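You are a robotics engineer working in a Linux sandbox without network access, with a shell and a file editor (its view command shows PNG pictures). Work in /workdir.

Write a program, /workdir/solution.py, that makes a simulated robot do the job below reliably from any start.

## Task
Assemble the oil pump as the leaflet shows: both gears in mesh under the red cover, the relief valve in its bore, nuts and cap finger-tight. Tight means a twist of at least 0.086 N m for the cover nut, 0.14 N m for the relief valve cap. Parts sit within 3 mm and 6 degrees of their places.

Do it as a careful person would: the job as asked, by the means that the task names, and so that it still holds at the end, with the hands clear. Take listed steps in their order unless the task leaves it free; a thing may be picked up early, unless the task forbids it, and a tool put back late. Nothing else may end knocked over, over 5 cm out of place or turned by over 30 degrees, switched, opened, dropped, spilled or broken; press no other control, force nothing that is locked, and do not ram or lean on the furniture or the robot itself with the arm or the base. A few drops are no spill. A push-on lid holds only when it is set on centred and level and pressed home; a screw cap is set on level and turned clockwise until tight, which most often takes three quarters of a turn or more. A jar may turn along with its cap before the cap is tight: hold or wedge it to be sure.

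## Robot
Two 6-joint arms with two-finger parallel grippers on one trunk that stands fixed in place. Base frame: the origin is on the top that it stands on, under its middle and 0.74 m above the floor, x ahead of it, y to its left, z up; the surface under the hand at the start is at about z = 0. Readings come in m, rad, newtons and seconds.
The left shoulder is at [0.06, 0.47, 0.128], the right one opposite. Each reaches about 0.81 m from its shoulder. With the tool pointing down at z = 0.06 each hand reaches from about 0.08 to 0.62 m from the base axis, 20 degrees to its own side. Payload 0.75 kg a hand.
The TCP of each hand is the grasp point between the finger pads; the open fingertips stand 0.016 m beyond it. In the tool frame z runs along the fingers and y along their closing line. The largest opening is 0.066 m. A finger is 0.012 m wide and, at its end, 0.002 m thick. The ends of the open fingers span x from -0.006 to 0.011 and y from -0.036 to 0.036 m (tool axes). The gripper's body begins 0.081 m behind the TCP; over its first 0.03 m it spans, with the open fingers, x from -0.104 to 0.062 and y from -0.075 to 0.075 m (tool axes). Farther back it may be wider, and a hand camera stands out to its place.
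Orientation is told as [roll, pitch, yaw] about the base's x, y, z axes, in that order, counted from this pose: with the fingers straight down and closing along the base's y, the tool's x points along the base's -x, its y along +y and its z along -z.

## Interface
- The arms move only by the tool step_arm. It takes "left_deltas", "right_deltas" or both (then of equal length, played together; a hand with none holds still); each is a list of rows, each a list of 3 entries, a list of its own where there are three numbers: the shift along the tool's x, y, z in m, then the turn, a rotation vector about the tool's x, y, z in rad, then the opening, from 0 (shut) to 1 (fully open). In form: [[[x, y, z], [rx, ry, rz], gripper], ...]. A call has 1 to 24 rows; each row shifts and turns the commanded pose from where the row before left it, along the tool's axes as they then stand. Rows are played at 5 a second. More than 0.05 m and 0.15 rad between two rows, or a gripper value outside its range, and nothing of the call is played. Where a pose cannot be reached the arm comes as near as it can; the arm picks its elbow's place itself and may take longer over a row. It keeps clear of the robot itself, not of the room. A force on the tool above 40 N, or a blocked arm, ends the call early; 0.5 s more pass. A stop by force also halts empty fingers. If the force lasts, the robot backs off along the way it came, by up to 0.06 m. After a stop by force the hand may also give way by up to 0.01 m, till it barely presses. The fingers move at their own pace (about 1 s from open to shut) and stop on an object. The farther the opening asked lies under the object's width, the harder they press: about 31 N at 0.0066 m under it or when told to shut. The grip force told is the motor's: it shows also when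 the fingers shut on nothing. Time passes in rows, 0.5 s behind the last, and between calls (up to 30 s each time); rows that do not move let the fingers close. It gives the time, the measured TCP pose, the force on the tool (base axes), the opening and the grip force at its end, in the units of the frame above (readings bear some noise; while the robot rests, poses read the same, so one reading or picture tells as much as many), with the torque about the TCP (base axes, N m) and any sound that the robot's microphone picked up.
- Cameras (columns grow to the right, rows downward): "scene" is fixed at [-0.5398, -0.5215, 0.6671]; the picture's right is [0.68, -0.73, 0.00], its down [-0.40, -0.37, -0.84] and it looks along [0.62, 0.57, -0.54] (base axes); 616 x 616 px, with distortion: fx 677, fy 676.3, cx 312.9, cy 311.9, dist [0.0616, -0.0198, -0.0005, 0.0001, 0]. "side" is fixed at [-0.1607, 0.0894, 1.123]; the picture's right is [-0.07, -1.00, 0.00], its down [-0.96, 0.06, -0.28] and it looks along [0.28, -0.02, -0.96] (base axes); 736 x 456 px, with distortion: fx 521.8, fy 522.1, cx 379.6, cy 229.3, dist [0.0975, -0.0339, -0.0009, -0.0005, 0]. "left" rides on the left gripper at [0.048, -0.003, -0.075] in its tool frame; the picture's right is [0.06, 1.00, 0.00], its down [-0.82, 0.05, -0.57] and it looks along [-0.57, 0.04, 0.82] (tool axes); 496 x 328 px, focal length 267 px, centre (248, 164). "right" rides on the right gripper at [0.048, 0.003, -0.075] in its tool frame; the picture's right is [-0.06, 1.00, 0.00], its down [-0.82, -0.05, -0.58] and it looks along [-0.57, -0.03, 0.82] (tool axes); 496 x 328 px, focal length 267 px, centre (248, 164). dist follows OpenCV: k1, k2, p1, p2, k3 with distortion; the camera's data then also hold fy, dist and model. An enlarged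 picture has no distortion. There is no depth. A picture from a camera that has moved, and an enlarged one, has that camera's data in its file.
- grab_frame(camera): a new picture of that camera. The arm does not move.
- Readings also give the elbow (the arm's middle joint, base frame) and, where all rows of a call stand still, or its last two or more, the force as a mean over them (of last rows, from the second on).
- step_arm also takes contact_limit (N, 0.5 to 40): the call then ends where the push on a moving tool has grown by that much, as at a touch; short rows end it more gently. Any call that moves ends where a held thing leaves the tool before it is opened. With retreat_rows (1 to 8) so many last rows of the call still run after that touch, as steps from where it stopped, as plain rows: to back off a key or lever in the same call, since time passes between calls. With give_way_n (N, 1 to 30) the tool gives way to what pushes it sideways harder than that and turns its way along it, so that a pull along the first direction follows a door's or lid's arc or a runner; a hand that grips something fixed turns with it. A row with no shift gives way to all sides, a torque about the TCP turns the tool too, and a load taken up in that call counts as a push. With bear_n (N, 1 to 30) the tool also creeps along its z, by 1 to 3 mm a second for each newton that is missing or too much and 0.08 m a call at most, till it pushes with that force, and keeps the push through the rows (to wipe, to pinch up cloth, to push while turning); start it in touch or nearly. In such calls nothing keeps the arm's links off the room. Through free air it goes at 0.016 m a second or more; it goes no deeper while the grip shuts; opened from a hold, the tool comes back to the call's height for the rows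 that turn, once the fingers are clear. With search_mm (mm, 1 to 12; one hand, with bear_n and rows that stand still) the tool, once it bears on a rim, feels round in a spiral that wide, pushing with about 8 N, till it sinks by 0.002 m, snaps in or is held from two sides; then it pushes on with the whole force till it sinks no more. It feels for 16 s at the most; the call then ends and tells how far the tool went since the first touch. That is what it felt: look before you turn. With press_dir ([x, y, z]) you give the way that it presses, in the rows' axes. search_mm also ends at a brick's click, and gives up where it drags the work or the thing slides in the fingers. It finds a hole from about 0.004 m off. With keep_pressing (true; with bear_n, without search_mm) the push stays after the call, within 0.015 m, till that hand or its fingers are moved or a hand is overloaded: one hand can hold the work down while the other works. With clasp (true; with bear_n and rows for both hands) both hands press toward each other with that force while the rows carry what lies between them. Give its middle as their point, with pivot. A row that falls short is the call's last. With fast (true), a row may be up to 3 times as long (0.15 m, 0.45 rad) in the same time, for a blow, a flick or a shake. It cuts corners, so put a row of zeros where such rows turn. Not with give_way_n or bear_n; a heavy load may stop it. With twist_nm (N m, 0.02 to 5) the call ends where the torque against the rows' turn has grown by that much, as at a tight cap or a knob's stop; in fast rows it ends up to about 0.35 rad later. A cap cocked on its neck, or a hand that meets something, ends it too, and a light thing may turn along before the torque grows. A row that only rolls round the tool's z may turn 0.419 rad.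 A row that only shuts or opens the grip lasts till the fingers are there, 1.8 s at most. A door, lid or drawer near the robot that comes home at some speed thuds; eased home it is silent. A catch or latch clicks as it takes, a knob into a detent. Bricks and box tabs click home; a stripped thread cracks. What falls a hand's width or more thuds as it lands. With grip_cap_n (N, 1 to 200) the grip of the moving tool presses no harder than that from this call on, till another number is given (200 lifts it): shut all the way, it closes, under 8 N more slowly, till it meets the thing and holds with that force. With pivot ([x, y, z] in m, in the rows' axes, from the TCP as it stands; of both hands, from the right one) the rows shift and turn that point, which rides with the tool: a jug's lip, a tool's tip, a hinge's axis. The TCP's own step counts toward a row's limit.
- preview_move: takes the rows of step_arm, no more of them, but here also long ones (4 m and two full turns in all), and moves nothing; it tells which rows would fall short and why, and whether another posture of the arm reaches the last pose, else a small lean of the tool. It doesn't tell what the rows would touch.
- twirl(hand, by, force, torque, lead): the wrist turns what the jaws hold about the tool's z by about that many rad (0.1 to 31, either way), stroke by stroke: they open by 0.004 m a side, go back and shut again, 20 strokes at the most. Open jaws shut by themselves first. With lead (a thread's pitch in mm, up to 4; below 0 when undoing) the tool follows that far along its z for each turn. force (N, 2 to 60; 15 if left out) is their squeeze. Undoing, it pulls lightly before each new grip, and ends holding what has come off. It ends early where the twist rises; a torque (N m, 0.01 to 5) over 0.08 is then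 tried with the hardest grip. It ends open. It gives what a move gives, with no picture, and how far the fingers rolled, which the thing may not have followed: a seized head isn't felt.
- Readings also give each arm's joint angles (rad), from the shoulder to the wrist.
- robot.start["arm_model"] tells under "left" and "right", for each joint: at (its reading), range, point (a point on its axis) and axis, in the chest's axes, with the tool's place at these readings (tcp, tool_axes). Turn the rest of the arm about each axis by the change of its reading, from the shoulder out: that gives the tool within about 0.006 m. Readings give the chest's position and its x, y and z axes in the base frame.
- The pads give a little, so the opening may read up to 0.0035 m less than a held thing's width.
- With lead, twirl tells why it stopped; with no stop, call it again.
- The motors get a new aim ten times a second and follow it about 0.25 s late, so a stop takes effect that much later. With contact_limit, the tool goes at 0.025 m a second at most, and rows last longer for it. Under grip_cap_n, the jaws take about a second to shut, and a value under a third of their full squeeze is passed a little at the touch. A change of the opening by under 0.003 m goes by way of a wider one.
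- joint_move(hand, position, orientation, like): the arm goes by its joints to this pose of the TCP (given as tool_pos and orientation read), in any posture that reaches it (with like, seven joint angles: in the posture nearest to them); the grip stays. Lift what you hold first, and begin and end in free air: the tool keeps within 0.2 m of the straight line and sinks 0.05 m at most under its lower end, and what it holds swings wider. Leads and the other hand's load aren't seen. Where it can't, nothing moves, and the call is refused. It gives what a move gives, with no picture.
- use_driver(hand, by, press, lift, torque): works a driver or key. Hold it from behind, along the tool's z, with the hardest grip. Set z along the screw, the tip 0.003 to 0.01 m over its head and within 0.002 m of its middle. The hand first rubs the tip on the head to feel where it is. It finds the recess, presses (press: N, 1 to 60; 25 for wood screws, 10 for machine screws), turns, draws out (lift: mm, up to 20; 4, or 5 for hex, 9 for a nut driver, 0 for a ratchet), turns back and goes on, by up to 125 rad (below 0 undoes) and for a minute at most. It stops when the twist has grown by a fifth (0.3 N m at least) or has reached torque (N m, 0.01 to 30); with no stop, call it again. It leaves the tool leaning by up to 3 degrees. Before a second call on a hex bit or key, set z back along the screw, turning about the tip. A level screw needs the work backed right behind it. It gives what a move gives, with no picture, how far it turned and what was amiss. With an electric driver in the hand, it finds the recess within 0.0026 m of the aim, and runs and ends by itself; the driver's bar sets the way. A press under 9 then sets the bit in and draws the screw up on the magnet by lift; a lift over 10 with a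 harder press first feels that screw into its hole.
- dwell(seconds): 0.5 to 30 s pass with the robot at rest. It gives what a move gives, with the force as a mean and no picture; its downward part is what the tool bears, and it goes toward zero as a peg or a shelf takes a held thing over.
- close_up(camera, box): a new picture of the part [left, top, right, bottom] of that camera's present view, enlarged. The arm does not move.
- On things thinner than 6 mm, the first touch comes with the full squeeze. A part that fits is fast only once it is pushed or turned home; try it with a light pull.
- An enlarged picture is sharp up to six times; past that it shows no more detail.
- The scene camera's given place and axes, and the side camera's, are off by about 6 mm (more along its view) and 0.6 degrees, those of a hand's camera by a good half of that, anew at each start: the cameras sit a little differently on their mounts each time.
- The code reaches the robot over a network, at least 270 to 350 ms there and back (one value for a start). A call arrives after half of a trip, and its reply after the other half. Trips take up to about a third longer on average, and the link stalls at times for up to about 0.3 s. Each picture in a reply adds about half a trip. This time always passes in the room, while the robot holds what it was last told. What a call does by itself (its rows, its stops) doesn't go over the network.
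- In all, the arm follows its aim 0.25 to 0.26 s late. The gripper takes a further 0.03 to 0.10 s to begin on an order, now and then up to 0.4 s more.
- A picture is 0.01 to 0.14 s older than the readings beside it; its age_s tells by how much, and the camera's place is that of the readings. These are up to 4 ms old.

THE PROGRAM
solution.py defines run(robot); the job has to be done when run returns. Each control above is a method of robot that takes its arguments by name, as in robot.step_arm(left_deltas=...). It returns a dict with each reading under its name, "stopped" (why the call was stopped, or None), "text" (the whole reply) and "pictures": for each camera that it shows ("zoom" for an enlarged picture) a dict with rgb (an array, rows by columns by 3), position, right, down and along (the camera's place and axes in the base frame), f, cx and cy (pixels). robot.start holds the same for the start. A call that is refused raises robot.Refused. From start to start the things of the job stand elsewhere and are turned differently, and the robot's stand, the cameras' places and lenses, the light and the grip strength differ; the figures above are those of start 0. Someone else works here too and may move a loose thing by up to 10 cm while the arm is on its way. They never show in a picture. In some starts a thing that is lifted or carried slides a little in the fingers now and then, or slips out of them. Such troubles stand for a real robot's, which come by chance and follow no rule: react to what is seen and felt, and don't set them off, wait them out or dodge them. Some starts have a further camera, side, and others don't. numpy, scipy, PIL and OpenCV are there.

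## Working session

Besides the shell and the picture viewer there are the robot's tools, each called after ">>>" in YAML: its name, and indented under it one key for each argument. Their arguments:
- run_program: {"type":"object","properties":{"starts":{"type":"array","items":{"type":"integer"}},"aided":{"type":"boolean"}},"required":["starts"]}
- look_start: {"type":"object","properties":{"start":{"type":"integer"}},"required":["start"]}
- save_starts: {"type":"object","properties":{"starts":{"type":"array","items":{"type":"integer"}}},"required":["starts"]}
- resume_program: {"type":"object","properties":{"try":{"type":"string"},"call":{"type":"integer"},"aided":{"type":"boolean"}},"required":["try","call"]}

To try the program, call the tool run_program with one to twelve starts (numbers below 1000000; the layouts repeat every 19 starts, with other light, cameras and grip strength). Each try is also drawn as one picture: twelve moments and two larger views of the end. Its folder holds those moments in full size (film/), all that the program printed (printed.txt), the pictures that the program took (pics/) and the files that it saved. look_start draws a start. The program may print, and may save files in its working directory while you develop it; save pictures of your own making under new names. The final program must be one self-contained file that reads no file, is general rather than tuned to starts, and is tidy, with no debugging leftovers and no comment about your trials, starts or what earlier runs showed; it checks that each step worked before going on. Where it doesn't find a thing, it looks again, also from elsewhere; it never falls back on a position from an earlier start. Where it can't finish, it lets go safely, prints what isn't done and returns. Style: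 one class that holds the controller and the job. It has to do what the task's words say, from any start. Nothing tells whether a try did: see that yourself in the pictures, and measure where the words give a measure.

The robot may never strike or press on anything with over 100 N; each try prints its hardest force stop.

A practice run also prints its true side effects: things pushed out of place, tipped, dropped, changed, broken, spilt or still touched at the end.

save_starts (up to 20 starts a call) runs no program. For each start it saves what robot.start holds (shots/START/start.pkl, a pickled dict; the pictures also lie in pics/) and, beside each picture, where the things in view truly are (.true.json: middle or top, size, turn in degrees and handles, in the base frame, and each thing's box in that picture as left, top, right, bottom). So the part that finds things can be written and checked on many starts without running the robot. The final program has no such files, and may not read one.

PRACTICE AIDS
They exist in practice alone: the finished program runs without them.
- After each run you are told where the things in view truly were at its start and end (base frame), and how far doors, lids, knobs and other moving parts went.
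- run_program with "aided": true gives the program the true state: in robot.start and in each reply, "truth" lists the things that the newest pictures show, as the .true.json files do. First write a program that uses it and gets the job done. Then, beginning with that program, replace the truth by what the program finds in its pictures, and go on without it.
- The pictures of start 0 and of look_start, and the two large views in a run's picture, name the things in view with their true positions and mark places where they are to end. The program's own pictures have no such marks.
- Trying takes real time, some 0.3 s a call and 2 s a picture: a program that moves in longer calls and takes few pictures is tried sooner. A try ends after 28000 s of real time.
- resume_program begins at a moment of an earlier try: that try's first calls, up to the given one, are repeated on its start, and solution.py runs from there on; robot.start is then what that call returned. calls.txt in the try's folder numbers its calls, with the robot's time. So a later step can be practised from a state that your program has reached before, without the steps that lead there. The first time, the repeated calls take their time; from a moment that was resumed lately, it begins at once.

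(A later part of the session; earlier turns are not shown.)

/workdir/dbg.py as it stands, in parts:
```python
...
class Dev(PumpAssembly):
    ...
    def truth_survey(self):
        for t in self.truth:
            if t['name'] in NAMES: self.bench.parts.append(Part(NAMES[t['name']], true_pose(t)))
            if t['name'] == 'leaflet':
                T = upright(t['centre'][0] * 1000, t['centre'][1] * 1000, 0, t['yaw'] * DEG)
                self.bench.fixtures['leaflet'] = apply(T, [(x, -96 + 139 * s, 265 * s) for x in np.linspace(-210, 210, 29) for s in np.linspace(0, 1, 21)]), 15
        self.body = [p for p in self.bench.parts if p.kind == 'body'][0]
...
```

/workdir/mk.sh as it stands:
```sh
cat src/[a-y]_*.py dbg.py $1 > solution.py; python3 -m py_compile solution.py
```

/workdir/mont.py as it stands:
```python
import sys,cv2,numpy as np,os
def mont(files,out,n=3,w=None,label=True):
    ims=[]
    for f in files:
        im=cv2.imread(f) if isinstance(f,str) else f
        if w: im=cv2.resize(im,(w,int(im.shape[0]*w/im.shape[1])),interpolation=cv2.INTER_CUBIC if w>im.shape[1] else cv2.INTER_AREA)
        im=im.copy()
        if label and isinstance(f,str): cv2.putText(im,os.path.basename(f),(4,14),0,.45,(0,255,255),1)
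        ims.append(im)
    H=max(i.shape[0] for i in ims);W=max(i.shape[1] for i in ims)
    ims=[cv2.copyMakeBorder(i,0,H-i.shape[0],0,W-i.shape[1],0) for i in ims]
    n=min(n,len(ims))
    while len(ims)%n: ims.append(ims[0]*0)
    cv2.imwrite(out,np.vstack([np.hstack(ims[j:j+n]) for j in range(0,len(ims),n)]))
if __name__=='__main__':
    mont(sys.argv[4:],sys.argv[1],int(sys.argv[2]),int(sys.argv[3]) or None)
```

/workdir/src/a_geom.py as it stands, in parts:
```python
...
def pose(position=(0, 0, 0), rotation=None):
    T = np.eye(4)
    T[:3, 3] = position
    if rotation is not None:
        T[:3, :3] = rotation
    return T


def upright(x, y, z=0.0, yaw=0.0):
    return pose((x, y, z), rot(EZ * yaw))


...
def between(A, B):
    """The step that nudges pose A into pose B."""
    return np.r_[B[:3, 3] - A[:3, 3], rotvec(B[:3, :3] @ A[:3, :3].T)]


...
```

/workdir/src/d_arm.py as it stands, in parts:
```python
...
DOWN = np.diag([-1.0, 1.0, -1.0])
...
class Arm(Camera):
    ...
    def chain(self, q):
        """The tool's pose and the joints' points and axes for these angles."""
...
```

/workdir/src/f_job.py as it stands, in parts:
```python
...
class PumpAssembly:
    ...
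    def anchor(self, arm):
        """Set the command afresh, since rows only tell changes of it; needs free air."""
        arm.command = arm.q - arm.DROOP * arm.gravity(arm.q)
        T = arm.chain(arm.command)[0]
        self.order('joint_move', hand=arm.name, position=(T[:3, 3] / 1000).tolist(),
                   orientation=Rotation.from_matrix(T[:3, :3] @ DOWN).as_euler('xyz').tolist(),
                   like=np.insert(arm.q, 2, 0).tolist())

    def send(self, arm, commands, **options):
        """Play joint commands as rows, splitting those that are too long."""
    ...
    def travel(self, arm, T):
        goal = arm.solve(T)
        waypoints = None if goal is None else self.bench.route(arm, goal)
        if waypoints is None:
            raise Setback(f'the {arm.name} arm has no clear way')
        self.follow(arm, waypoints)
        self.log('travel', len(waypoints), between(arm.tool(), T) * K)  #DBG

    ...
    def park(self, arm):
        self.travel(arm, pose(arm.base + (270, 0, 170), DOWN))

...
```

```bash
cd /workdir; ls runs/009_start2 | head -20 | tr '\n' ' '; cut -c1-150 runs/009_start2/log.txt | sed 's/  */ /g' | head -150
```

```text
calls.txt film film.png log.txt moves.pkl pics printed.txt solution.py v001_look_body.jpg v002_look_body.jpg v003_look_body.jpg v004_look_body.jpg v005_look_drive.jpg v006_look_drive.jpg v007_held_drive.jpg v008_held_drive.jpg v009_held_drive.jpg v010_look_body.jpg v011_held_drive.jpg v012_look_body.jpg 0/0 fingers 0.97
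1/1 fingers 0.933
10/10 travel 4 [-0.09 1. 1.69 0.09 -0.41 -0.02]
14/14 travel 4 [ 0.34 1.11 2.47 0.02 -0.35 -0.02]
20/22 travel 4 [-0.01 -1.86 -0.93 -0.22 0.11 -0.18]
20/23 #1 look_body share 0.838 1168 T [209.59 -3.26 -0.01] yaw 116.0 tilt 0.0 lm 0
27/28 travel 4 [ 0.57 -1.17 -1.76 0.46 -0.08 0.22]
27/30 #2 look_body share 0.851 611 T [208.37 -3.57 0.12] yaw 116.0 tilt 0.0 lm 0
35/39 travel 4 [-4.08 -1.86 -0.77 -0.03 0.03 0.23]
44/49 travel 4 [ 1.77 -0.17 -1.06 -0.05 0.19 -0.25]
44/51 #3 look_body share 0.833 980 T [208.49 -5.75 -0.01] yaw 115.2 tilt 0.0 lm 0
50/57 travel 4 [ 0.3 0.29 0.11 0.14 -0.03 0.22]
50/59 #4 look_body share 0.872 1426 T [208.5 -6.03 -0.15] yaw 115.3 tilt 0.0 lm 0
59/67 travel 4 [ 1.87 -0.37 -0.52 -0.2 -0.21 -0.28]
59/67 STATE cal
59/67 left [ 2.14 -1.81 -3.26 0.05 0.24 0.05] [ 0.03 0.1 -0.33 -0.16 2.03 -0.77 0. 0. -0.02 0.01 0.01 0. ] [ 2.73 -5.81 0.88 -1.15 -3
59/67 right [ 1.92 3.63 -0.43 0.05 0.21 -0.05] [ 0.74 0.25 -0.34 -1.01 0.83 -1.13 0. 0.02 -0.03 0. -0. 0. ] [-1.21 3.37 -5.4 -2.51 -
59/67 PLAN drive 0.211 right 0.081
64/73 travel 4 [-1.84 -0.46 1.14 0.08 0.16 0.36]
64/75 #5 look_drive share 0.844 646 T [ 114.74 -198.03 0.12] yaw -59.7 tilt 0.0 lm 1
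67/78 settle 1 [ 0.55 -1.15 -1.39 -0.42 0.17 -0.17]
67/79 #6 look_drive share 0.875 654 T [ 114.4 -198.47 0.13] yaw -59.7 tilt 0.0 lm 1
74/86 settle 3 [ 0.47 1.41 0.53 0.15 -0.02 0.33]
75/88 gap 12.2 force 33.2
75/90 hold change [0.48 0.01 0.25 0.41 0.04 0.46] gap 12.2
75/90 #7 held_drive share 0.844 538 T [ 114.34 -198.95 -0.11] yaw -60.2 tilt 0.4 lm None
78/94 hold change [-0.08 -0.13 0.12 0.13 0. -0.33] gap 12.2
78/94 #8 held_drive share 0.837 539 T [ 114.26 -199.75 23.55] yaw -59.9 tilt 0.8 lm None
82/100 travel 4 [-0.53 -0.69 1.11 -0.03 0.2 0.08]
82/102 hold change [ 0.2 0.29 -0.4 -0.26 -0.07 0.04] gap 12.2
82/102 #9 held_drive share 0.852 539 T [215.32 -22.72 60.19] yaw -64.9 tilt 0.2 lm None
82/103 #10 look_body share 0.816 842 T [208.07 -6.72 0.3 ] yaw 115.1 tilt 0.0 lm 0
85/106 settle 1 [ 0.41 0.03 1.64 0.06 -0.25 0.27]
85/107 hold change [-0.02 0.15 0.01 -0.08 0. -0.03] gap 12.2
85/107 #11 held_drive share 0.848 538 T [214.68 -22.61 37.55] yaw -65.2 tilt 0.3 lm None
85/109 #12 look_body share 0.839 793 T [208.17 -6.51 0.19] yaw 115.0 tilt 0.0 lm 0
92/118 settle 3 [ 0.4 0.13 -0.95 -0.1 -0.03 -0.02]
94/121 lower [ 0.61 0.54 -22.74 0.19 -0.02 -0.04] [1.5, 0.6, 2.2]
95/124 lower [ 0.42 -0.24 -17.31 0.18 -0.02 -0.08] [-0.3, 0.9, 1.8]
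97/126 lower [ 0.11 -0.32 -12.78 0.2 -0.12 -0.15] [0.1, 0.3, 0.9]
98/129 lower [ 0.02 0.1 -7.25 -0.14 -0.04 -0.19] [0.8, 0.1, 1.9]
100/132 lower [-0.18 0.11 -3.07 -0.05 -0.08 -0.13] [-0.3, -0.3, 2.8]
101/135 lower [-0.09 0.03 -2.94 -0.1 0.2 0.06] [1.0, 1.1, 14.9]
101/137 hold change [ 0.05 0.19 0.1 -0.21 0.15 -0.26] gap 12.2
101/137 #13 held_drive share 0.779 493 T [215.64 -22.32 11.92] yaw -64.8 tilt 0.0 lm None
101/137 REL [ 0.01 -0.09 -0.17 0.04 -0.01 0.21]
106/144 TRUE oil pump body [0.203, -0.011, 0.039] [0.0, 0.077] 114.0 0 [0. 0. 0.]
106/144 TRUE drive gear [0.221, -0.022, 0.047] [0.012, 0.082] -65.0 0 [-17.37 1.53 12. ]
106/145 #14 look_body share 0.836 914 T [208.18 -6.43 -0.22] yaw 115.0 tilt 0.0 lm 0
106/145 STATE drive
106/145 left [ 2.13 -1.81 -3.25 0.04 0.24 0.05] [ 0.06 0.14 -0.4 -0.16 2.05 -1.02 0. 0.01 -0.03 0.01 0.01 0. ] [ 2.73 -5.81 0.88 -1.15 
106/145 right [ 1.96 3.8 -0.37 0.08 0.18 -0.03] [ 0.87 0.23 0.08 -1.12 0.47 -0.61 0. -0.01 -0.02 -0.02 -0.02 0. ] [-1.74 -2.66 -5.32 -0.49
106/146 PLAN idler 0.901 left 0.059
115/154 travel 4 [ 0.67 -0.32 -0.16 -0.11 -0.15 -0.25]
119/158 travel 4 [ 0.86 -1.61 0.97 0.01 -0.02 -0.42]
119/160 #15 look_idler share 0.801 518 T [176.02 278.77 0.06] yaw -36.6 tilt 0.0 lm 2
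122/162 settle 1 [ 0.07 0.49 -1.8 0.16 0.37 0.04]
122/163 #16 look_idler share 0.814 543 T [176.06 278.57 -0. ] yaw -36.6 tilt 0.0 lm 2
124/165 settle 1 [-0.11 -0. 0.26 -0.13 0.09 0.57]
125/166 gap 12.2 force 33.6
125/167 hold change [ 0.33 0.31 0.3 -0.03 0.18 -0.44] gap 12.2
125/167 #17 held_idler share 0.787 428 T [176.13 279.01 -0.31] yaw -36.1 tilt 0.2 lm None
128/172 hold change [ 0.07 0.14 0.07 -0.14 0.14 -0.12] gap 12.2
128/172 #18 held_idler share 0.824 427 T [174.66 281.77 21.45] yaw -36.0 tilt 0.8 lm None
133/179 travel 4 [ 0.03 -0.72 1.99 -0.26 -0.22 0.02]
133/181 hold change [ 0.01 -0.01 -0.11 -0.01 -0.08 0.06] gap 12.2
133/181 #19 held_idler share 0.811 429 T [199.68 10.93 59.03] yaw -47.0 tilt 0.3 lm None
133/182 #20 look_body share 0.837 804 T [208.06 -6.87 0.23] yaw 115.2 tilt 0.0 lm 0
140/191 settle 3 [-0.34 1. -1.04 0.31 0.17 -0.35]
140/192 hold change [-0.2 0.1 0.37 -0.12 -0.1 -0.11] gap 12.2
140/192 #21 held_idler share 0.753 430 T [201.29 7.54 39.79] yaw -46.4 tilt 0.5 lm None
140/194 #22 look_body share 0.82 701 T [208.18 -6.93 -0.08] yaw 115.1 tilt 0.0 lm 0
147/201 settle 3 [-0.46 1.21 -2.7 0.61 0.33 -0.18]
149/204 lower [ 0.52 0.28 -26.94 0.41 -0.07 0.32] [-0.1, -2.4, 3.7]
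150/206 lower [ -0.68 -0.21 -21.92 -0.12 0.11 -0.04] [1.5, -3.2, 2.4]
152/209 lower [ 0.23 0.6 -17.06 -0.1 0.04 0.06] [2.3, -3.1, 1.2]
153/212 lower [ 0.12 0.53 -12.57 -0.05 0.07 0.05] [0.9, -3.3, 1.9]
155/214 lower [-0.09 0.35 -7.16 -0.08 0.05 -0.02] [0.6, -3.1, 2.3]
156/217 lower [ 0.04 -0.26 -1.92 0.05 0.05 -0.04] [1.0, -3.8, 1.9]
158/220 lower [ 0.04 -0.27 -1.68 0.04 0.04 -0.04] [0.2, -1.5, 7.2]
158/222 hold change [ 0.13 -0.25 -0.42 0.26 -0.11 0.52] gap 12.2
158/222 #23 held_idler share 0.748 357 T [200.47 9.16 10.91] yaw -47.4 tilt 0.3 lm None
158/222 REL [ 0.34 0.15 -0.91 0.23 0.16 -0.48]
161/228 TRUE oil pump body [0.203, -0.011, 0.039] [0.0, 0.077] 114.0 0 [0. 0. 0.]
161/228 TRUE idler gear [0.206, 0.01, 0.037] [0.012, 0.062] -48.0 0 [17.96 2.22 12. ]
161/229 #24 look_body share 0.824 726 T [208.23 -6.45 -0.45] yaw 115.0 tilt 0.0 lm 0
161/229 STATE idler
161/229 left [ 2.25 -1.86 -3.25 0.03 0.21 0.05] [ 0.05 0.2 -0.16 -0.17 1.69 -1.04 0. -0.03 -0.01 0.03 -0.01 0. ] [ -0.61 -4.41 -10.09 1
161/229 right [ 1.96 3.79 -0.37 0.08 0.18 -0.03] [ 0.83 0.16 0.14 -1.12 0.45 -0.69 0. -0.01 -0.01 -0.02 -0.02 0. ] [-1.59 -2.15 -5.36 -2.01
161/229 PLAN cover 13.361 left 0.007
168/236 travel 4 [ 0.47 1.15 -1.2 0.16 0.13 0.17]
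168/237 #25 look_cover share 0.918 463 T [ 86.57 166.37 -0.12] yaw -30.8 tilt 0.0 lm 3
171/239 settle 1 [ 0.07 0.37 -2.83 0.42 0.02 -0.2 ]
171/240 #26 look_cover share 0.958 454 T [ 86.86 166.59 -0.09] yaw -30.9 tilt 0.0 lm 3
173/241 settle 1 [ 0.03 -0.14 -0.28 0.06 -0.19 0.02]
175/243 gap 55.8 force 32.6
175/244 hold change [-0.02 -0.14 0.26 -0.01 0.04 -0.08] gap 55.8
175/244 #27 held_cover share 0.934 456 T [ 86.91 166.72 -0.36] yaw -30.8 tilt 0.0 lm None
177/248 hold change [-0.02 -0.03 0.07 0.06 0. 0.03] gap 55.8
177/248 #28 held_cover share 0.917 456 T [ 86.71 169.33 22.32] yaw -30.9 tilt 0.4 lm None
183/256 travel 4 [ 1.59 0.02 3.38 -0.35 -0.06 0.52]
183/257 hold change [ 0.14 -0.09 -0.03 0.06 0. 0.14] gap 55.8
183/257 #29 held_cover share 0.941 456 T [206.66 -6.46 105.66] yaw 114.3 tilt 0.3 lm None
183/259 #30 look_body share 0.873 300 T [208.85 -6.47 -0.04] yaw 114.6 tilt 0.0 lm 0
188/263 settle 2 [-0.23 0.42 1.68 0.16 -0.02 -0.14]
188/265 hold change [-0. -0.03 -0.02 0.04 0.04 -0.01] gap 55.8
188/265 #31 held_cover share 0.93 456 T [209.05 -6.96 85.3 ] yaw 114.8 tilt 0.2 lm None
188/266 #32 look_body share 0.879 347 T [209.59 -6.72 -0.11] yaw 114.3 tilt 0.0 lm 0
195/276 settle 3 [ 0. -0.26 0.04 -0.04 -0.04 -0.3 ]
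196/277 lower [ 0.29 -0.66 -33.76 0.03 -0.03 0.14] [1.3, -3.4, 2.0]
198/280 lower [ 0.09 -0.09 -30.03 -0.05 -0.05 0.11] [0.6, -2.0, 1.8]
199/283 lower [ -0.09 0.11 -25.72 -0.04 -0.04 0.11] [1.0, -2.3, 2.7]
200/286 lower [ 0.22 -0.56 -18.7 0.08 -0. -0.3 ] [0.7, -3.1, 1.3]
202/288 lower [ -0.02 -0.75 -11.75 -0.31 -0.03 -0.1 ] [-2.9, 6.7, -2.4]
203/290 lower [-0.24 0.46 -9.22 0.14 0.02 -0.16] [1.8, -1.5, 3.6]
205/293 lower [-0.22 0.39 -4.82 0.23 0.06 -0.16] [0.8, -0.9, 2.5]
206/297 lower [-0.26 0.38 -3.14 0.31 -0.02 -0.16] [1.4, -2.2, 14.3]
208/302 lower [-0.35 0.37 -3.17 0.36 -0.02 -0.17] [1.5, -2.6, 14.8]
208/304 hold change [ 0.09 0.01 -0.04 0.09 0.41 -0.13] gap 55.8
208/304 #33 held_cover share 0.914 418 T [209.9 -7.12 48.1 ] yaw 114.6 tilt 0.3 lm None
208/304 REL [-0.5 -0.12 0.2 0.26 -0.09 0.3 ]
213/311 TRUE oil pump body [0.203, -0.011, 0.039] [0.0, 0.077] 114.0 0 [0. 0. 0.]
213/311 TRUE pump cover [0.213, -0.007, 0.061] [0.048, 0.074] 114.0 0 [-0.41 2.74 48. ]
213/312 #34 look_body share 0.881 477 T [209.41 -5.92 -0.26] yaw 114.6 tilt 0.0 lm 0
213/312 STATE cover
213/312 left [ 2.27 -1.84 -3.26 0.03 0.2 0.05] [-0.09 0.13 -0.23 -0.18 1.79 -1.51 0. -0.02 0. -0.03 -0.02 0. ] [-2.48 -3.82 -7. 3.08 
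213/312 right [ 1.96 3.81 -0.39 0.08 0.2 -0.03] [ 0.76 0.38 -0.02 -1.11 0.5 -0.42 0. -0.02 -0.03 -0.02 -0.02 0. ] [-1.59 -2.15 -5.36 -2.01
213/312 PLAN plunger 18.249 right 0.102
222/319 travel 4 [-2.14 0.06 -2.76 0.36 0.55 -0.04]
224/321 travel 4 [-0.43 1.32 -0.81 0.01 0.06 0.12]
224/321 #35 look_plunger share 0.853 312 T [ 315.69 -401.93 0.17] yaw -127.8 tilt 0.0 lm 4
226/323 settle 1 [-0.3 -0.28 -0.42 -0.01 0.09 -0.43]
226/324 #36 look_plunger share 0.935 336 T [ 315.27 -402.28 0.51] yaw -127.5 tilt 0.0 lm 4
233/329 settle 3 [ 0.52 0.14 -0.8 -0.21 0.09 0.05]
234/330 gap 5.1 force 32.6
234/331 hold change [ 0.03 0.34 -0.82 -0.08 -0.2 -0.64] gap 5.1
234/331 #37 held_plunger share 0.905 232 T [ 315.19 -401.94 1.33] yaw -126.9 tilt 0.2 lm None
236/334 hold change [ 0.06 0.04 -0.34 -0.02 -0.14 -0.32] gap 5.1
236/334 #38 held_plunger share 0.861 231 T [ 315.92 -401.99 26.12] yaw -126.6 tilt 0.6 lm None
244/343 travel 4 [-1.34 0.49 -0.25 -0.04 0.07 0.17]
244/345 hold change [ 0.18 -0.06 -0.47 0.02 -0.17 -0.1 ] gap 5.1
244/345 #39 held_plunger share 0.848 231 T [165.42 -27.83 85.72] yaw -50.4 tilt 0.2 lm None
244/346 #40 look_body share 0.792 614 T [210.39 -6.34 -0.35] yaw 114.7 tilt 0.0 lm 0
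250/351 settle 3 [-0.71 0.02 0.27 0.21 0.06 0.2 ]
250/351 hold change [ 0.06 0.03 -0.29 0.08 -0.09 0.57] gap 5.1
250/351 #41 held_plunger share 0.867 233 T [165.65 -27.43 62.69] yaw -51.1 tilt 0.2 lm None
250/352 #42 look_body share 0.809 575 T [209.76 -5.98 -0.17] yaw 114.6 tilt 0.0 lm 0
258/361 settle 3 [ 0.03 0.03 0.37 0.13 -0.09 -0.12]
259/364 lower [ 0.21 -0.11 -22.66 0.19 0.15 0.49] [1.1, 0.9, 3.1]
260/367 lower [ 0.32 0.37 -17.94 0.19 0.06 -0.12] [-1.0, -0.5, 3.8]
```

View /workdir/runs/009_start2/film.png

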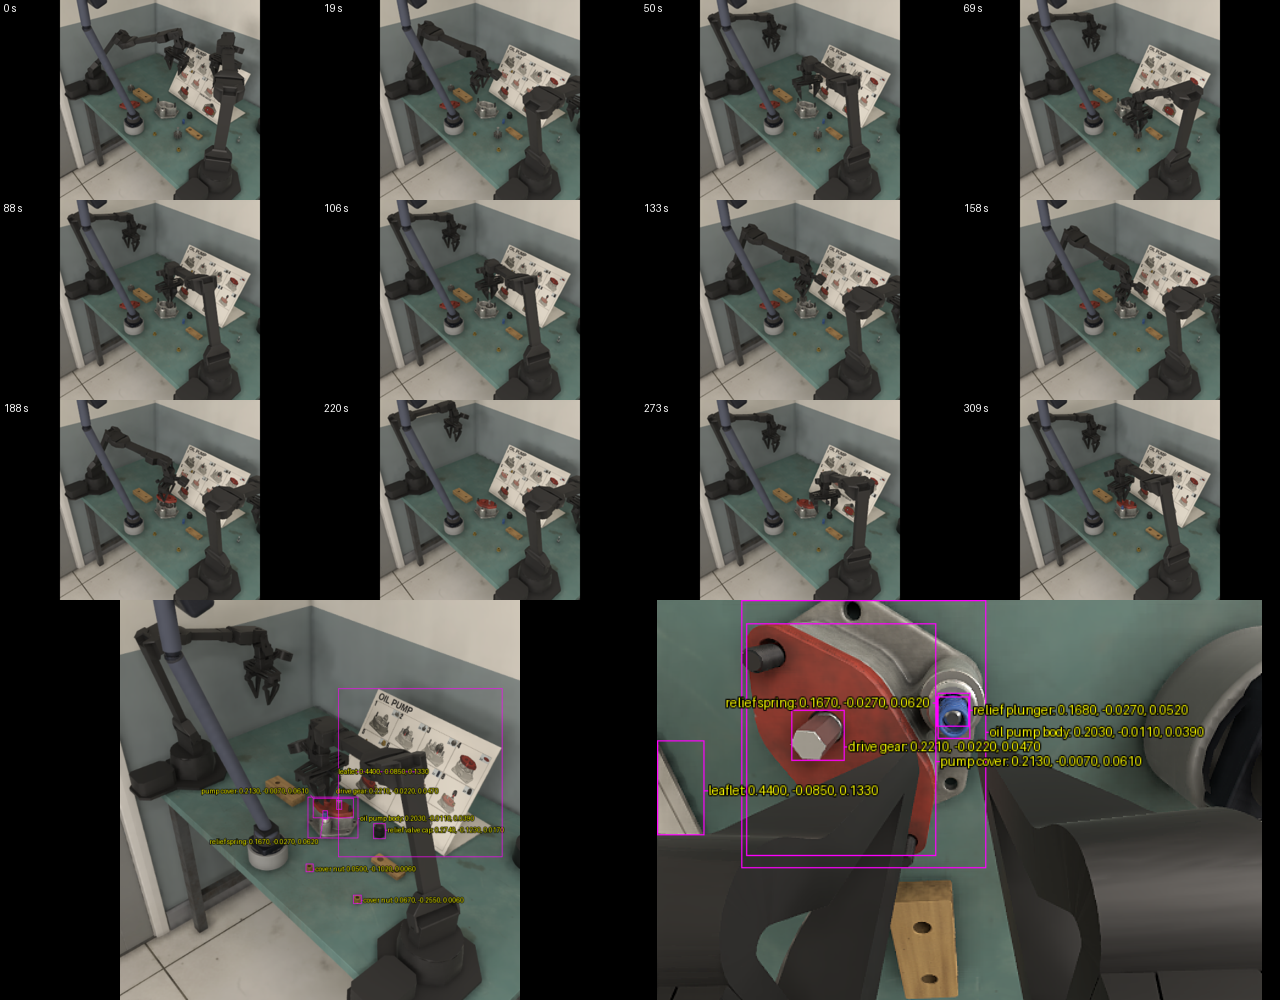

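```bash
cd /workdir; cut -c1-150 runs/009_start2/log.txt | sed 's/  */ /g' | sed -n '153,200p' | grep -v -e travel -e STATE -e ' left' -e ' right'; python3 - <<'E'
import pickle,numpy as np
np.set_printoptions(precision=1,suppress=True,linewidth=200)
M=pickle.load(open('runs/009_start2/moves.pkl','rb'))
for h,t,q0,qw,q,c,way,mv,g,held in M:
    if 130<t<160:
        print('%.0f'%t,' | '.join('%6.1f %5.1f %5.1f%s'%((qw-q0)[j]*1e3,(q-qw)[j]*1e3,(c-q)[j]*1e3,' ' if mv[j] else '*') for j in range(6)))
E
```

```text
265/374 lower [-0.5 0.06 -6.12 -0.44 -0.36 0.47] [-0.7, 1.2, 16.3]
265/375 hold change [-2.42 0.02 0.14 0.05 -2.9 0.16] gap 5.1
265/375 #43 held_plunger share 0.571 156 T [164.76 -24.15 36.79] yaw -51.0 tilt 3.3 lm None
265/375 REL [ 2.25 -1.53 5.97 -1.38 -3.01 -0.65]
269/381 TRUE oil pump body [0.203, -0.011, 0.039] [0.0, 0.077] 114.0 0 [0. 0. 0.]
269/381 TRUE relief plunger [0.168, -0.027, 0.052] [0.034, 0.07] -49.0 0 [-0.38 51.98 34. ]
269/382 #44 look_body share 0.835 740 T [209.97 -6.3 -0.48] yaw 114.7 tilt 0.0 lm 0
273/386 #45 look_spring share 0.929 351 T [ 212.45 -137.81 -0.19] yaw 151.1 tilt 0.0 lm 5
276/388 settle 1 [ 1.12 -0.61 0.27 -0.12 0. -0.04]
276/388 #46 look_spring share 0.826 350 T [ 213.05 -137.24 -0.13] yaw 146.7 tilt 0.0 lm 5
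282/392 settle 3 [ 0.1 -0.32 -0.62 -0.06 0.07 -0.03]
284/393 gap 10.9 force 32.5
284/394 hold change [ 1.12 0.36 -1. 0.23 -2.17 0.85] gap 10.9
284/394 #47 held_spring share 0.781 265 T [ 212.14 -137.98 0.87] yaw 145.9 tilt 2.2 lm None
286/396 hold change [ 0.04 -0.03 -0.13 0.81 -1.67 1.56] gap 10.9
286/396 #48 held_spring share 0.675 277 T [ 211.92 -138.36 26.24] yaw 144.3 tilt 4.1 lm None
290/401 hold change [ 0.05 -0.02 -0.1 -0.04 -1.08 2.54] gap 10.9
290/401 #49 held_spring share 0.692 276 T [164.97 -26.47 84.1 ] yaw 172.6 tilt 1.1 lm None
290/402 #50 look_body share 0.774 655 T [210.09 -5.95 -0.33] yaw 114.6 tilt 0.0 lm 0
293/404 settle 1 [ 0.11 -0.06 -0.45 0.09 -0.29 0.01]
293/405 hold change [ 0. -0.04 -0.04 0.24 -0.15 2.8 ] gap 10.8
293/405 #51 held_spring share 0.732 276 T [164.41 -26.79 63.17] yaw 171.9 tilt 0.2 lm None
293/407 #52 look_body share 0.825 578 T [210.26 -5.69 0.01] yaw 114.6 tilt 0.0 lm 0
297/412 settle 2 [ 0.03 -0.17 -0.42 0.3 0.05 -0. ]
299/415 lower [ -1.03 -0.09 -16.9 -0. 0.03 -0.07] [-0.1, 2.2, 2.7]
300/418 lower [ 0.77 0.09 -12.8 -0.09 0.03 -0.14] [0.1, 1.4, 3.0]
302/421 lower [ 0.59 0.01 -10.13 -0.38 -0.08 0.17] [-2.8, -8.5, 5.4]
303/423 lower [ 0.48 -0.17 -10.17 -0.38 -0.07 0.17] [-1.4, -3.3, 10.8]
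303/424 hold change [-0.32 -0.13 0.27 -1.2 2.31 0.03] gap 10.8
303/424 #53 held_spring share 0.769 251 T [164.37 -25.85 49.83] yaw 174.4 tilt 2.3 lm None
303/424 REL [ 0.82 0.11 9.83 1.89 1.31 -0.23]
307/430 TRUE oil pump body [0.203, -0.011, 0.039] [0.0, 0.077] 114.0 0 [0. 0. 0.]
307/430 TRUE relief spring [0.167, -0.027, 0.062] [0.048, 0.076] -171.0 0 [ 0.03 52.9 48. ]
307/431 #54 look_body share 0.804 695 T [209.99 -6.06 -0.35] yaw 114.7 tilt 0.0 lm 0
133  251.1  -1.4   3.4  |  758.1   2.8  -5.8  | -1125.7   2.2  -1.1  |    0.7   2.4  -0.7* |  354.7   0.5  -2.1  |   59.5  -2.2   3.4 
136    1.3   1.5   1.6  |   18.0   1.1  -6.5  |   36.7  -0.4  -0.2  |   -2.1   2.2  -2.3  |  -57.6   1.6  -3.6  |    4.9  -2.7   3.7 
137   -1.5   0.1   0.2  |   -1.1   1.8  -7.1* |    0.4   1.0  -1.6* |   -2.2   2.2  -4.1  |   -1.6   1.4  -4.7  |    2.7  -3.3   6.5 
139   -0.1   0.3   0.0* |   -1.8   1.2 -49.9  |   -1.0  -9.3 -11.1  |   -2.2  -4.9   1.3  |   -1.4  -0.4  -4.0  |    3.3   1.7   4.1 
140   -0.3   0.5  -0.2* |   -1.2  -1.4 -47.3* |    9.3  -1.2   0.9  |    4.9  -1.3   5.7  |    0.4  -3.4  -1.0* |   -1.7   7.0  -1.2*
143   -1.5   1.3  -1.1  |    5.1  -2.1  -4.2  |    5.3   6.2  -5.5  |    3.8   3.4   2.1  |   -2.1  -6.6   2.5  |  -11.2   9.9  -6.9 
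144   -1.3   0.3  -1.1  |    2.1   4.4  -9.0  |   -6.2   4.0 -17.0  |   -3.4   0.5  -0.2  |    6.6   3.5   1.8  |   -9.9  -4.2  -0.8 
146   -0.3   1.1  -1.9* |   -4.4  -1.0 -48.6  |   -4.0  -4.7 -11.5  |   -0.5  -2.5   2.8* |   -3.5   6.9  -5.7  |    4.2   4.7  -0.3 
147   -1.1   0.8  -1.9  |    1.0  -6.1 -43.5* |    4.7   1.0  -5.2  |    2.5  -2.6   5.3  |   -6.9  -6.7   2.4  |   -4.7   4.6  -6.2 
149   -0.8  -0.2  -1.5  |    8.2  -6.2  -1.9  |    3.5   2.6  -7.6  |    2.6   3.4   1.4  |    0.1  -2.9   5.1* |   -4.6  -6.7   1.5 
150    0.2  -0.4  -1.3* |    8.8   1.1  -4.2  |    2.6  -1.7  -5.4  |   -3.4  -2.6   2.5  |   -4.9   2.1  -1.1  |    6.7   0.9  -0.2 
152    0.4   1.3   0.6  |    3.8   2.6  -6.6  |   10.9  -4.9  -0.9  |    2.6  -1.2   3.3  |  -16.2   3.7  -4.4  |   -1.0   0.7   0.1*
153   -1.3   1.1  -2.7  |    2.3   1.4  -7.5  |   13.4  -4.1   2.3  |    1.2  -1.4   4.5  |  -17.2   3.2  -6.8  |   -0.7   0.6   0.1*
155   -1.1   0.6  -3.0  |    3.4   2.3  -9.6  |   11.8  -2.5   4.0  |    1.4  -1.3   5.5  |  -15.5   1.2  -7.4  |   -0.7   1.2  -0.4*
156   -0.6   0.1  -3.0  |    3.6  -1.4  -7.7  |   11.4   3.2   0.3  |    1.3  -0.6   5.8  |  -16.0  -3.0  -4.1  |   -1.3   0.9  -0.1*
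158   -0.1   0.1  -3.0* |    3.8  -3.4  -4.6  |    0.2  -0.1   0.2* |    0.6  -0.6   5.8* |   -2.9   2.6  -7.4  |   -1.0   1.0  -0.1*
```

```bash
cd /workdir; ls runs/*/hy.pkl; python3 - <<'E'
import pickle,numpy as np,glob,cv2
np.set_printoptions(precision=1,suppress=True,linewidth=200)
D=pickle.load(open(sorted(glob.glob('runs/*/hy.pkl'))[-1],'rb'))
im=np.full((2*250,6*200,3),255,np.uint8)
for r,h in enumerate(D):
    L=[e for e in D[h] if e[0] in('wait','step0')][:34]
    c=np.array([e[2] for e in L]); q=np.array([e[3] for e in L])
    for j in range(6):
        lo=min(c[:,j].min(),q[:,j].min()); hi=max(c[:,j].max(),q[:,j].max())
        for a,col in((c,(0,0,255)),(q,(0,0,0))):
            p=np.c_[j*200+5+np.arange(len(a))*5.5,r*250+240-(a[:,j]-lo)/(hi-lo)*220].astype(np.int32)
            cv2.polylines(im,[p],False,col)
            for x in p: cv2.circle(im,tuple(int(v) for v in x),2,col,-1)
        cv2.putText(im,'%.0f'%((hi-lo)*1e3),(j*200+5,r*250+15),0,.5,(0,0,0))
cv2.imwrite('tmp/a.png',im)
E
sed -n 80,84p runs/009_start2/calls.txt | cut -c1-400
```

```text
runs/006_start0/hy.pkl
80 153.1 s step_arm
81 154.6 s step_arm
82 156.0 s step_arm
83 157.6 s step_arm
84 158.0 s close_up
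```

View /workdir/tmp/a.png

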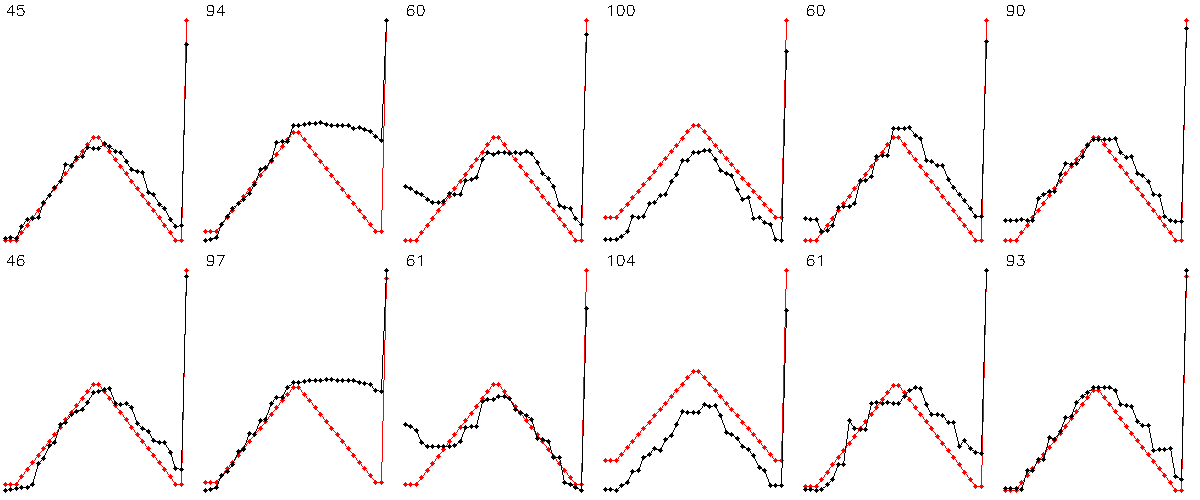

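```bash
cd /workdir; cat > fric.py <<'E'
import pickle,numpy as np,sys,itertools
np.set_printoptions(precision=1,suppress=True,linewidth=200)
sets=[]
for f in sys.argv[1:]:
  M=pickle.load(open(f+'/moves.pkl','rb'))
  for hh in('left','right'):
    R=[m for m in M if m[0]==hh]
    if len(R)<25: continue
    q0,qw,q,c,way,mv,g=[np.array([m[i] for m in R]) for i in range(2,9)]
    ok=mv&((q-q0)*way>1e-3)&(abs(q-qw)<.012); L=(c-q)*1e3; o=[];res=np.zeros_like(L)
    for j in range(6):
        A=np.c_[np.ones(len(R)),way[:,j]] if j not in(1,2) else np.c_[-g[:,j],way[:,j]*abs(g[:,j])]
        x=np.linalg.lstsq(A[ok[:,j]],L[ok[:,j],j],rcond=None)[0]; res[:,j]=L[:,j]-A@x; o.append('%5.2f %4.2f (%.1f)'%(*x,res[ok[:,j],j].std()))
    print(f[5:],hh[0],' | '.join(o)); sets.append((res,ok,way,abs(qw-q0)[:,:3].max(1)<.1))
for a,b in[(0,0),(.2,0),(.4,0),(.2,.2),(.4,.2),(.4,.4),(.6,.4),(.8,0),(.8,.6)]:
    E=[]
    for res,ok,way,small in sets:
        t={1:np.zeros(6),-1:np.zeros(6)}
        for r,o,w,s in zip(res,ok,way,small):
            e=np.where(o,r-np.where(w>0,t[1],t[-1]),0)
            for k in t: t[k]+=np.where(w==k,a,b)*e
            if s:E.append(np.where(o,e,np.nan))
    print(a,b,np.round(np.sqrt(np.nanmean(np.square(E),0)),2).tolist())
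E
python3 fric.py runs/009_start2; python3 mont.py tmp/a.jpg 4 400 runs/009_start2/v0{12,22,32,41,42,43,48,53}*
```

```text
009_start2 l -0.06 1.62 (2.1) |  3.35 2.66 (3.7) |  2.82 2.09 (4.3) |  2.12 1.13 (1.8) |  0.50 3.20 (2.8) |  0.54 1.70 (3.3)
009_start2 r  0.68 2.35 (2.0) |  3.79 3.04 (3.2) |  1.04 1.79 (2.9) |  0.68 1.06 (1.9) | -2.35 4.34 (3.9) | -1.35 2.76 (3.2)
0 0 [1.46, 3.56, 3.45, 1.98, 3.56, 3.27]
0.2 0 [1.4, 3.75, 3.51, 2.09, 3.7, 3.54]
0.4 0 [1.42, 3.87, 3.62, 2.2, 3.71, 3.7]
0.2 0.2 [1.47, 3.63, 3.42, 2.09, 3.7, 3.53]
0.4 0.2 [1.44, 3.78, 3.63, 2.18, 3.82, 3.72]
0.4 0.4 [1.59, 3.64, 3.6, 2.21, 3.88, 3.75]
0.6 0.4 [1.59, 3.75, 3.86, 2.28, 4.1, 3.92]
0.8 0 [1.73, 4.21, 4.05, 2.5, 4.02, 3.98]
0.8 0.6 [1.76, 3.71, 4.09, 2.39, 4.46, 4.19]
```

View /workdir/tmp/a.jpg

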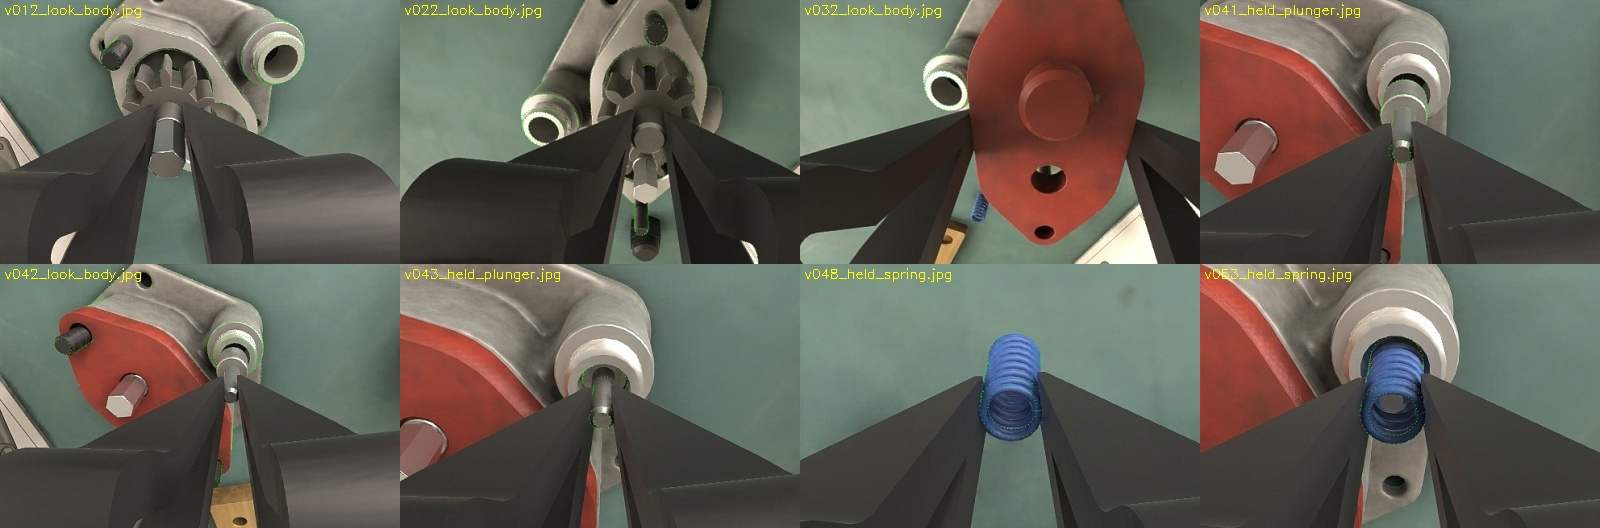

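```bash
cd /workdir; cat > exp5.py <<'E'
def run(robot):
    j=Dev(robot); j.truth_survey(); a=j.arms[1]; j.anchor(a); j.park(a)
    j.travel(a,upright(150,-60,130,1.3)@pose(rotation=DOWN))
    out={'t0':time.time()}
    def test(tag,fn,n=10,**kw):
        L=[]
        for i in range(n):
            j.send(a,fn(i),**kw); L.append((a.command.copy(),a.q.copy(),between(a.chain(a.command)[0],a.chain(a.q)[0])*K))
        out[tag]=L
    d=np.array([1,1,1,1,1,1.])*1e-3
    test('still',lambda i:[a.command]*3,6)
    test('tiny',lambda i:[a.command+d*.02*k*(-1)**i for k in(1,2,3)])
    test('one2',lambda i:[a.command+d*2],12)
    test('three2',lambda i:[a.command+d*2*k/3 for k in(1,2,3)])
    test('one10',lambda i:[a.command-d*10])
    test('one10still',lambda i:[a.command-d*10]*4)
    test('ease10',lambda i:[a.command+d*10*k for k in(.4,.7,.88,.96,.99,1)])
    test('contact',lambda i:[a.command+d*5],contact_limit=30)
    out['t1']=time.time()
    pickle.dump(out,open('n.pkl','wb'))
E
sh mk.sh exp5.py
```

```text
(no output)
```

>>> run_program:
  starts: [2,21,0]
  aided: true

```text
start 2: the program crashed; ended at 11 s after 3 calls; force stops 1, the hardest at 40 N; side effects: none; picture: runs/010_start2/film.png
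truly, at the start (base frame, m): oil pump body middle [0.203, -0.011, 0.039], turned 114.0 degrees; drive gear middle [0.118, -0.195, 0.035], turned -60.0 degrees; idler gear middle [0.182, 0.279, 0.025], turned -37.0 degrees; pump cover middle [0.092, 0.167, 0.013], turned -32.0 degrees; relief plunger middle [0.318, -0.403, 0.018], turned -127.0 degrees; relief spring middle [0.215, -0.137, 0.014], turned 153.0 degrees; cover nut middle [0.05, -0.102, 0.006], turned 62.0 degrees; cover nut middle [0.067, -0.255, 0.006], turned -72.0 degrees; relief valve cap middle [0.274, -0.123, 0.017], turned -3.0 degrees; leaflet middle [0.44, -0.085, 0.133], turned -92.0 degrees; duct tape middle [0.5, -0.45, 0.024], turned -78.0 degrees
truly, at the end (base frame, m): oil pump body middle [0.203, -0.011, 0.039], turned 114.0 degrees; drive gear middle [0.118, -0.195, 0.035], turned -60.0 degrees; idler gear middle [0.182, 0.279, 0.025], turned -37.0 degrees; pump cover middle [0.092, 0.167, 0.013], turned -32.0 degrees; relief plunger middle [0.318, -0.403, 0.018], turned -127.0 degrees; relief spring middle [0.215, -0.137, 0.014], turned 153.0 degrees; cover nut middle [0.05, -0.102, 0.006], turned 62.0 degrees; cover nut middle [0.067, -0.255, 0.006], turned -72.0 degrees; relief valve cap middle [0.274, -0.123, 0.017], turned -3.0 degrees; leaflet middle [0.44, -0.085, 0.133], turned -92.0 degrees; duct tape middle [0.5, -0.45, 0.024], turned -78.0 degrees
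Traceback (most recent call last):
  File "solution.py", line 1257, in run
    j.travel(a,upright(150,-60,130,1.3)@pose(rotation=DOWN))
    ~~~~~~~~^^^^^^^^^^^^^^^^^^^^^^^^^^^^^^^^^^^^^^^^^^^^^^^^
  File "solution.py", line 1082, in travel
    self.follow(arm, waypoints)
    ~~~~~~~~~~~^^^^^^^^^^^^^^^^
  File "solution.py", line 1047, in follow
    self.send(arm, commands)
    ~~~~~~~~~^^^^^^^^^^^^^^^
  File "solution.py", line 1029, in send
    raise Setback(f"the {arm.name} arm was stopped: {reply['stopped']}")
<run_path>.Setback: the right arm was stopped: stopped in row 24 (right hand): the force on the tool passed its limit at 40 N (the readings are from after the stop) (hand on the other arm); the commanded pose is now the measured one

start 21: the program crashed; ended at 10 s after 3 calls; force stops 1, the hardest at 40 N; side effects: none; picture: runs/010_start21/film.png
truly, at the start (base frame, m): oil pump body middle [0.203, -0.011, 0.039], turned 114.0 degrees; drive gear middle [0.118, -0.195, 0.035], turned -60.0 degrees; idler gear middle [0.182, 0.279, 0.025], turned -38.0 degrees; pump cover middle [0.092, 0.167, 0.013], turned -32.0 degrees; relief plunger middle [0.318, -0.403, 0.018], turned -127.0 degrees; relief spring middle [0.215, -0.137, 0.014], turned 153.0 degrees; cover nut middle [0.05, -0.103, 0.006], turned 62.0 degrees; cover nut middle [0.067, -0.255, 0.006], turned -72.0 degrees; relief valve cap middle [0.274, -0.124, 0.017], turned -3.0 degrees; leaflet middle [0.44, -0.085, 0.133], turned -92.0 degrees; duct tape middle [0.5, -0.45, 0.024], turned -78.0 degrees
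truly, at the end (base frame, m): oil pump body middle [0.203, -0.011, 0.039], turned 114.0 degrees; drive gear middle [0.118, -0.195, 0.035], turned -60.0 degrees; idler gear middle [0.182, 0.279, 0.025], turned -38.0 degrees; pump cover middle [0.092, 0.167, 0.013], turned -32.0 degrees; relief plunger middle [0.318, -0.403, 0.018], turned -127.0 degrees; relief spring middle [0.215, -0.137, 0.014], turned 153.0 degrees; cover nut middle [0.05, -0.103, 0.006], turned 62.0 degrees; cover nut middle [0.067, -0.255, 0.006], turned -72.0 degrees; relief valve cap middle [0.274, -0.124, 0.017], turned -3.0 degrees; leaflet middle [0.44, -0.085, 0.133], turned -92.0 degrees; duct tape middle [0.5, -0.45, 0.024], turned -78.0 degrees
Traceback (most recent call last):
  File "solution.py", line 1257, in run
    j.travel(a,upright(150,-60,130,1.3)@pose(rotation=DOWN))
    ~~~~~~~~^^^^^^^^^^^^^^^^^^^^^^^^^^^^^^^^^^^^^^^^^^^^^^^^
  File "solution.py", line 1082, in travel
    self.follow(arm, waypoints)
    ~~~~~~~~~~~^^^^^^^^^^^^^^^^
  File "solution.py", line 1047, in follow
    self.send(arm, commands)
    ~~~~~~~~~^^^^^^^^^^^^^^^
  File "solution.py", line 1029, in send
    raise Setback(f"the {arm.name} arm was stopped: {reply['stopped']}")
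<run_path>.Setback: the right arm was stopped: stopped in row 24 (right hand): the force on the tool passed its limit at 40 N (the readings are from after the stop) (hand on the other arm); the commanded pose is now the measured one

start 0: the program ran to its end; ended at 119 s after 82 calls; force stops 0; side effects: none; picture: runs/010_start0/film.png
truly, at the start (base frame, m): oil pump body middle [0.149, -0.045, 0.039], turned 102.0 degrees; drive gear middle [0.022, 0.153, 0.035], turned -53.0 degrees; idler gear middle [0.085, 0.231, 0.025], turned 46.0 degrees; pump cover middle [0.136, 0.121, 0.013], turned -46.0 degrees; relief plunger middle [0.048, -0.053, 0.018], turned 72.0 degrees; relief spring middle [0.148, -0.169, 0.014], turned 110.0 degrees; cover nut middle [0.16, -0.221, 0.006], turned 169.0 degrees; cover nut middle [0.317, -0.23, 0.006], turned -13.0 degrees; relief valve cap middle [0.047, -0.245, 0.017], turned 1.0 degrees; duct tape middle [0.5, -0.45, 0.024], turned -78.0 degrees; leaflet middle [0.423, 0.072, 0.133], turned -98.0 degrees
truly, at the end (base frame, m): oil pump body middle [0.149, -0.045, 0.039], turned 102.0 degrees; drive gear middle [0.022, 0.153, 0.035], turned -53.0 degrees; idler gear middle [0.085, 0.231, 0.025], turned 46.0 degrees; pump cover middle [0.136, 0.121, 0.013], turned -46.0 degrees; relief plunger middle [0.048, -0.053, 0.018], turned 72.0 degrees; relief spring middle [0.148, -0.169, 0.014], turned 110.0 degrees; cover nut middle [0.16, -0.221, 0.006], turned 169.0 degrees; cover nut middle [0.317, -0.23, 0.006], turned -13.0 degrees; relief valve cap middle [0.047, -0.245, 0.017], turned 1.0 degrees; leaflet middle [0.423, 0.072, 0.133], turned -98.0 degrees
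```

```bash
cd /workdir; python3 - <<'E'
import pickle,numpy as np,glob
np.set_printoptions(precision=2,suppress=True,linewidth=200)
for f in sorted(glob.glob('runs/*/n.pkl')):
    D=pickle.load(open(f,'rb')); print(f,D.pop('t0')%1000,D.pop('t1')%1000)
    for k,L in D.items():
        c,q,d=map(np.array,zip(*L)); s=4 if k!='still' else 1; l=(c-q)[s:]*1e3
        print('%-10s'%k,l.mean(0).round(1),l.std(0).round(1),d[s:].std(0))
E
```

```text
runs/010_start0/n.pkl 559.9442858695984 632.5570311546326
still      [ 1.3 -6.9  2.9 -1.  -7.4 -3.9] [0.2 0.6 1.1 0.1 0.4 0.1] [0.13 0.23 0.56 0.07 0.02 0.01]
tiny       [  1.7 -10.5   0.2  -2.   -5.9  -3.6] [0.1 0.7 0.2 0.1 0.5 0. ] [0.05 0.06 0.34 0.03 0.01 0.  ]
one2       [ 2.3 -3.6 -0.8  0.4  4.1  2.3] [1.1 1.2 1.5 1.5 1.3 1.6] [0.63 0.39 0.49 0.12 0.1  0.1 ]
three2     [ 0.1 -8.4  2.2  2.6  2.7  1.1] [0.9 1.5 1.3 2.  1.9 1.2] [0.41 0.53 0.52 0.17 0.1  0.13]
one10      [ -4.5 -45.8  -7.   -1.5  -7.2  -5.6] [1.3 2.4 2.4 2.1 3.1 3.1] [0.46 0.68 0.65 0.18 0.14 0.14]
one10still [ -5.1 -43.8  -6.7   1.6  -8.6  -6.3] [1.1 1.5 2.  2.2 3.7 3.9] [0.54 1.35 0.63 0.23 0.09 0.17]
ease10     [  1.9 -10.4   3.6   1.9   4.7   2.6] [0.9 1.2 1.7 2.6 2.2 2.4] [0.3  0.58 0.52 0.15 0.16 0.13]
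contact    [ 2.  -9.7  4.5  1.9  4.6  2.4] [1.1 1.4 1.1 1.4 2.5 2. ] [0.35 0.28 0.38 0.16 0.07 0.14]
```

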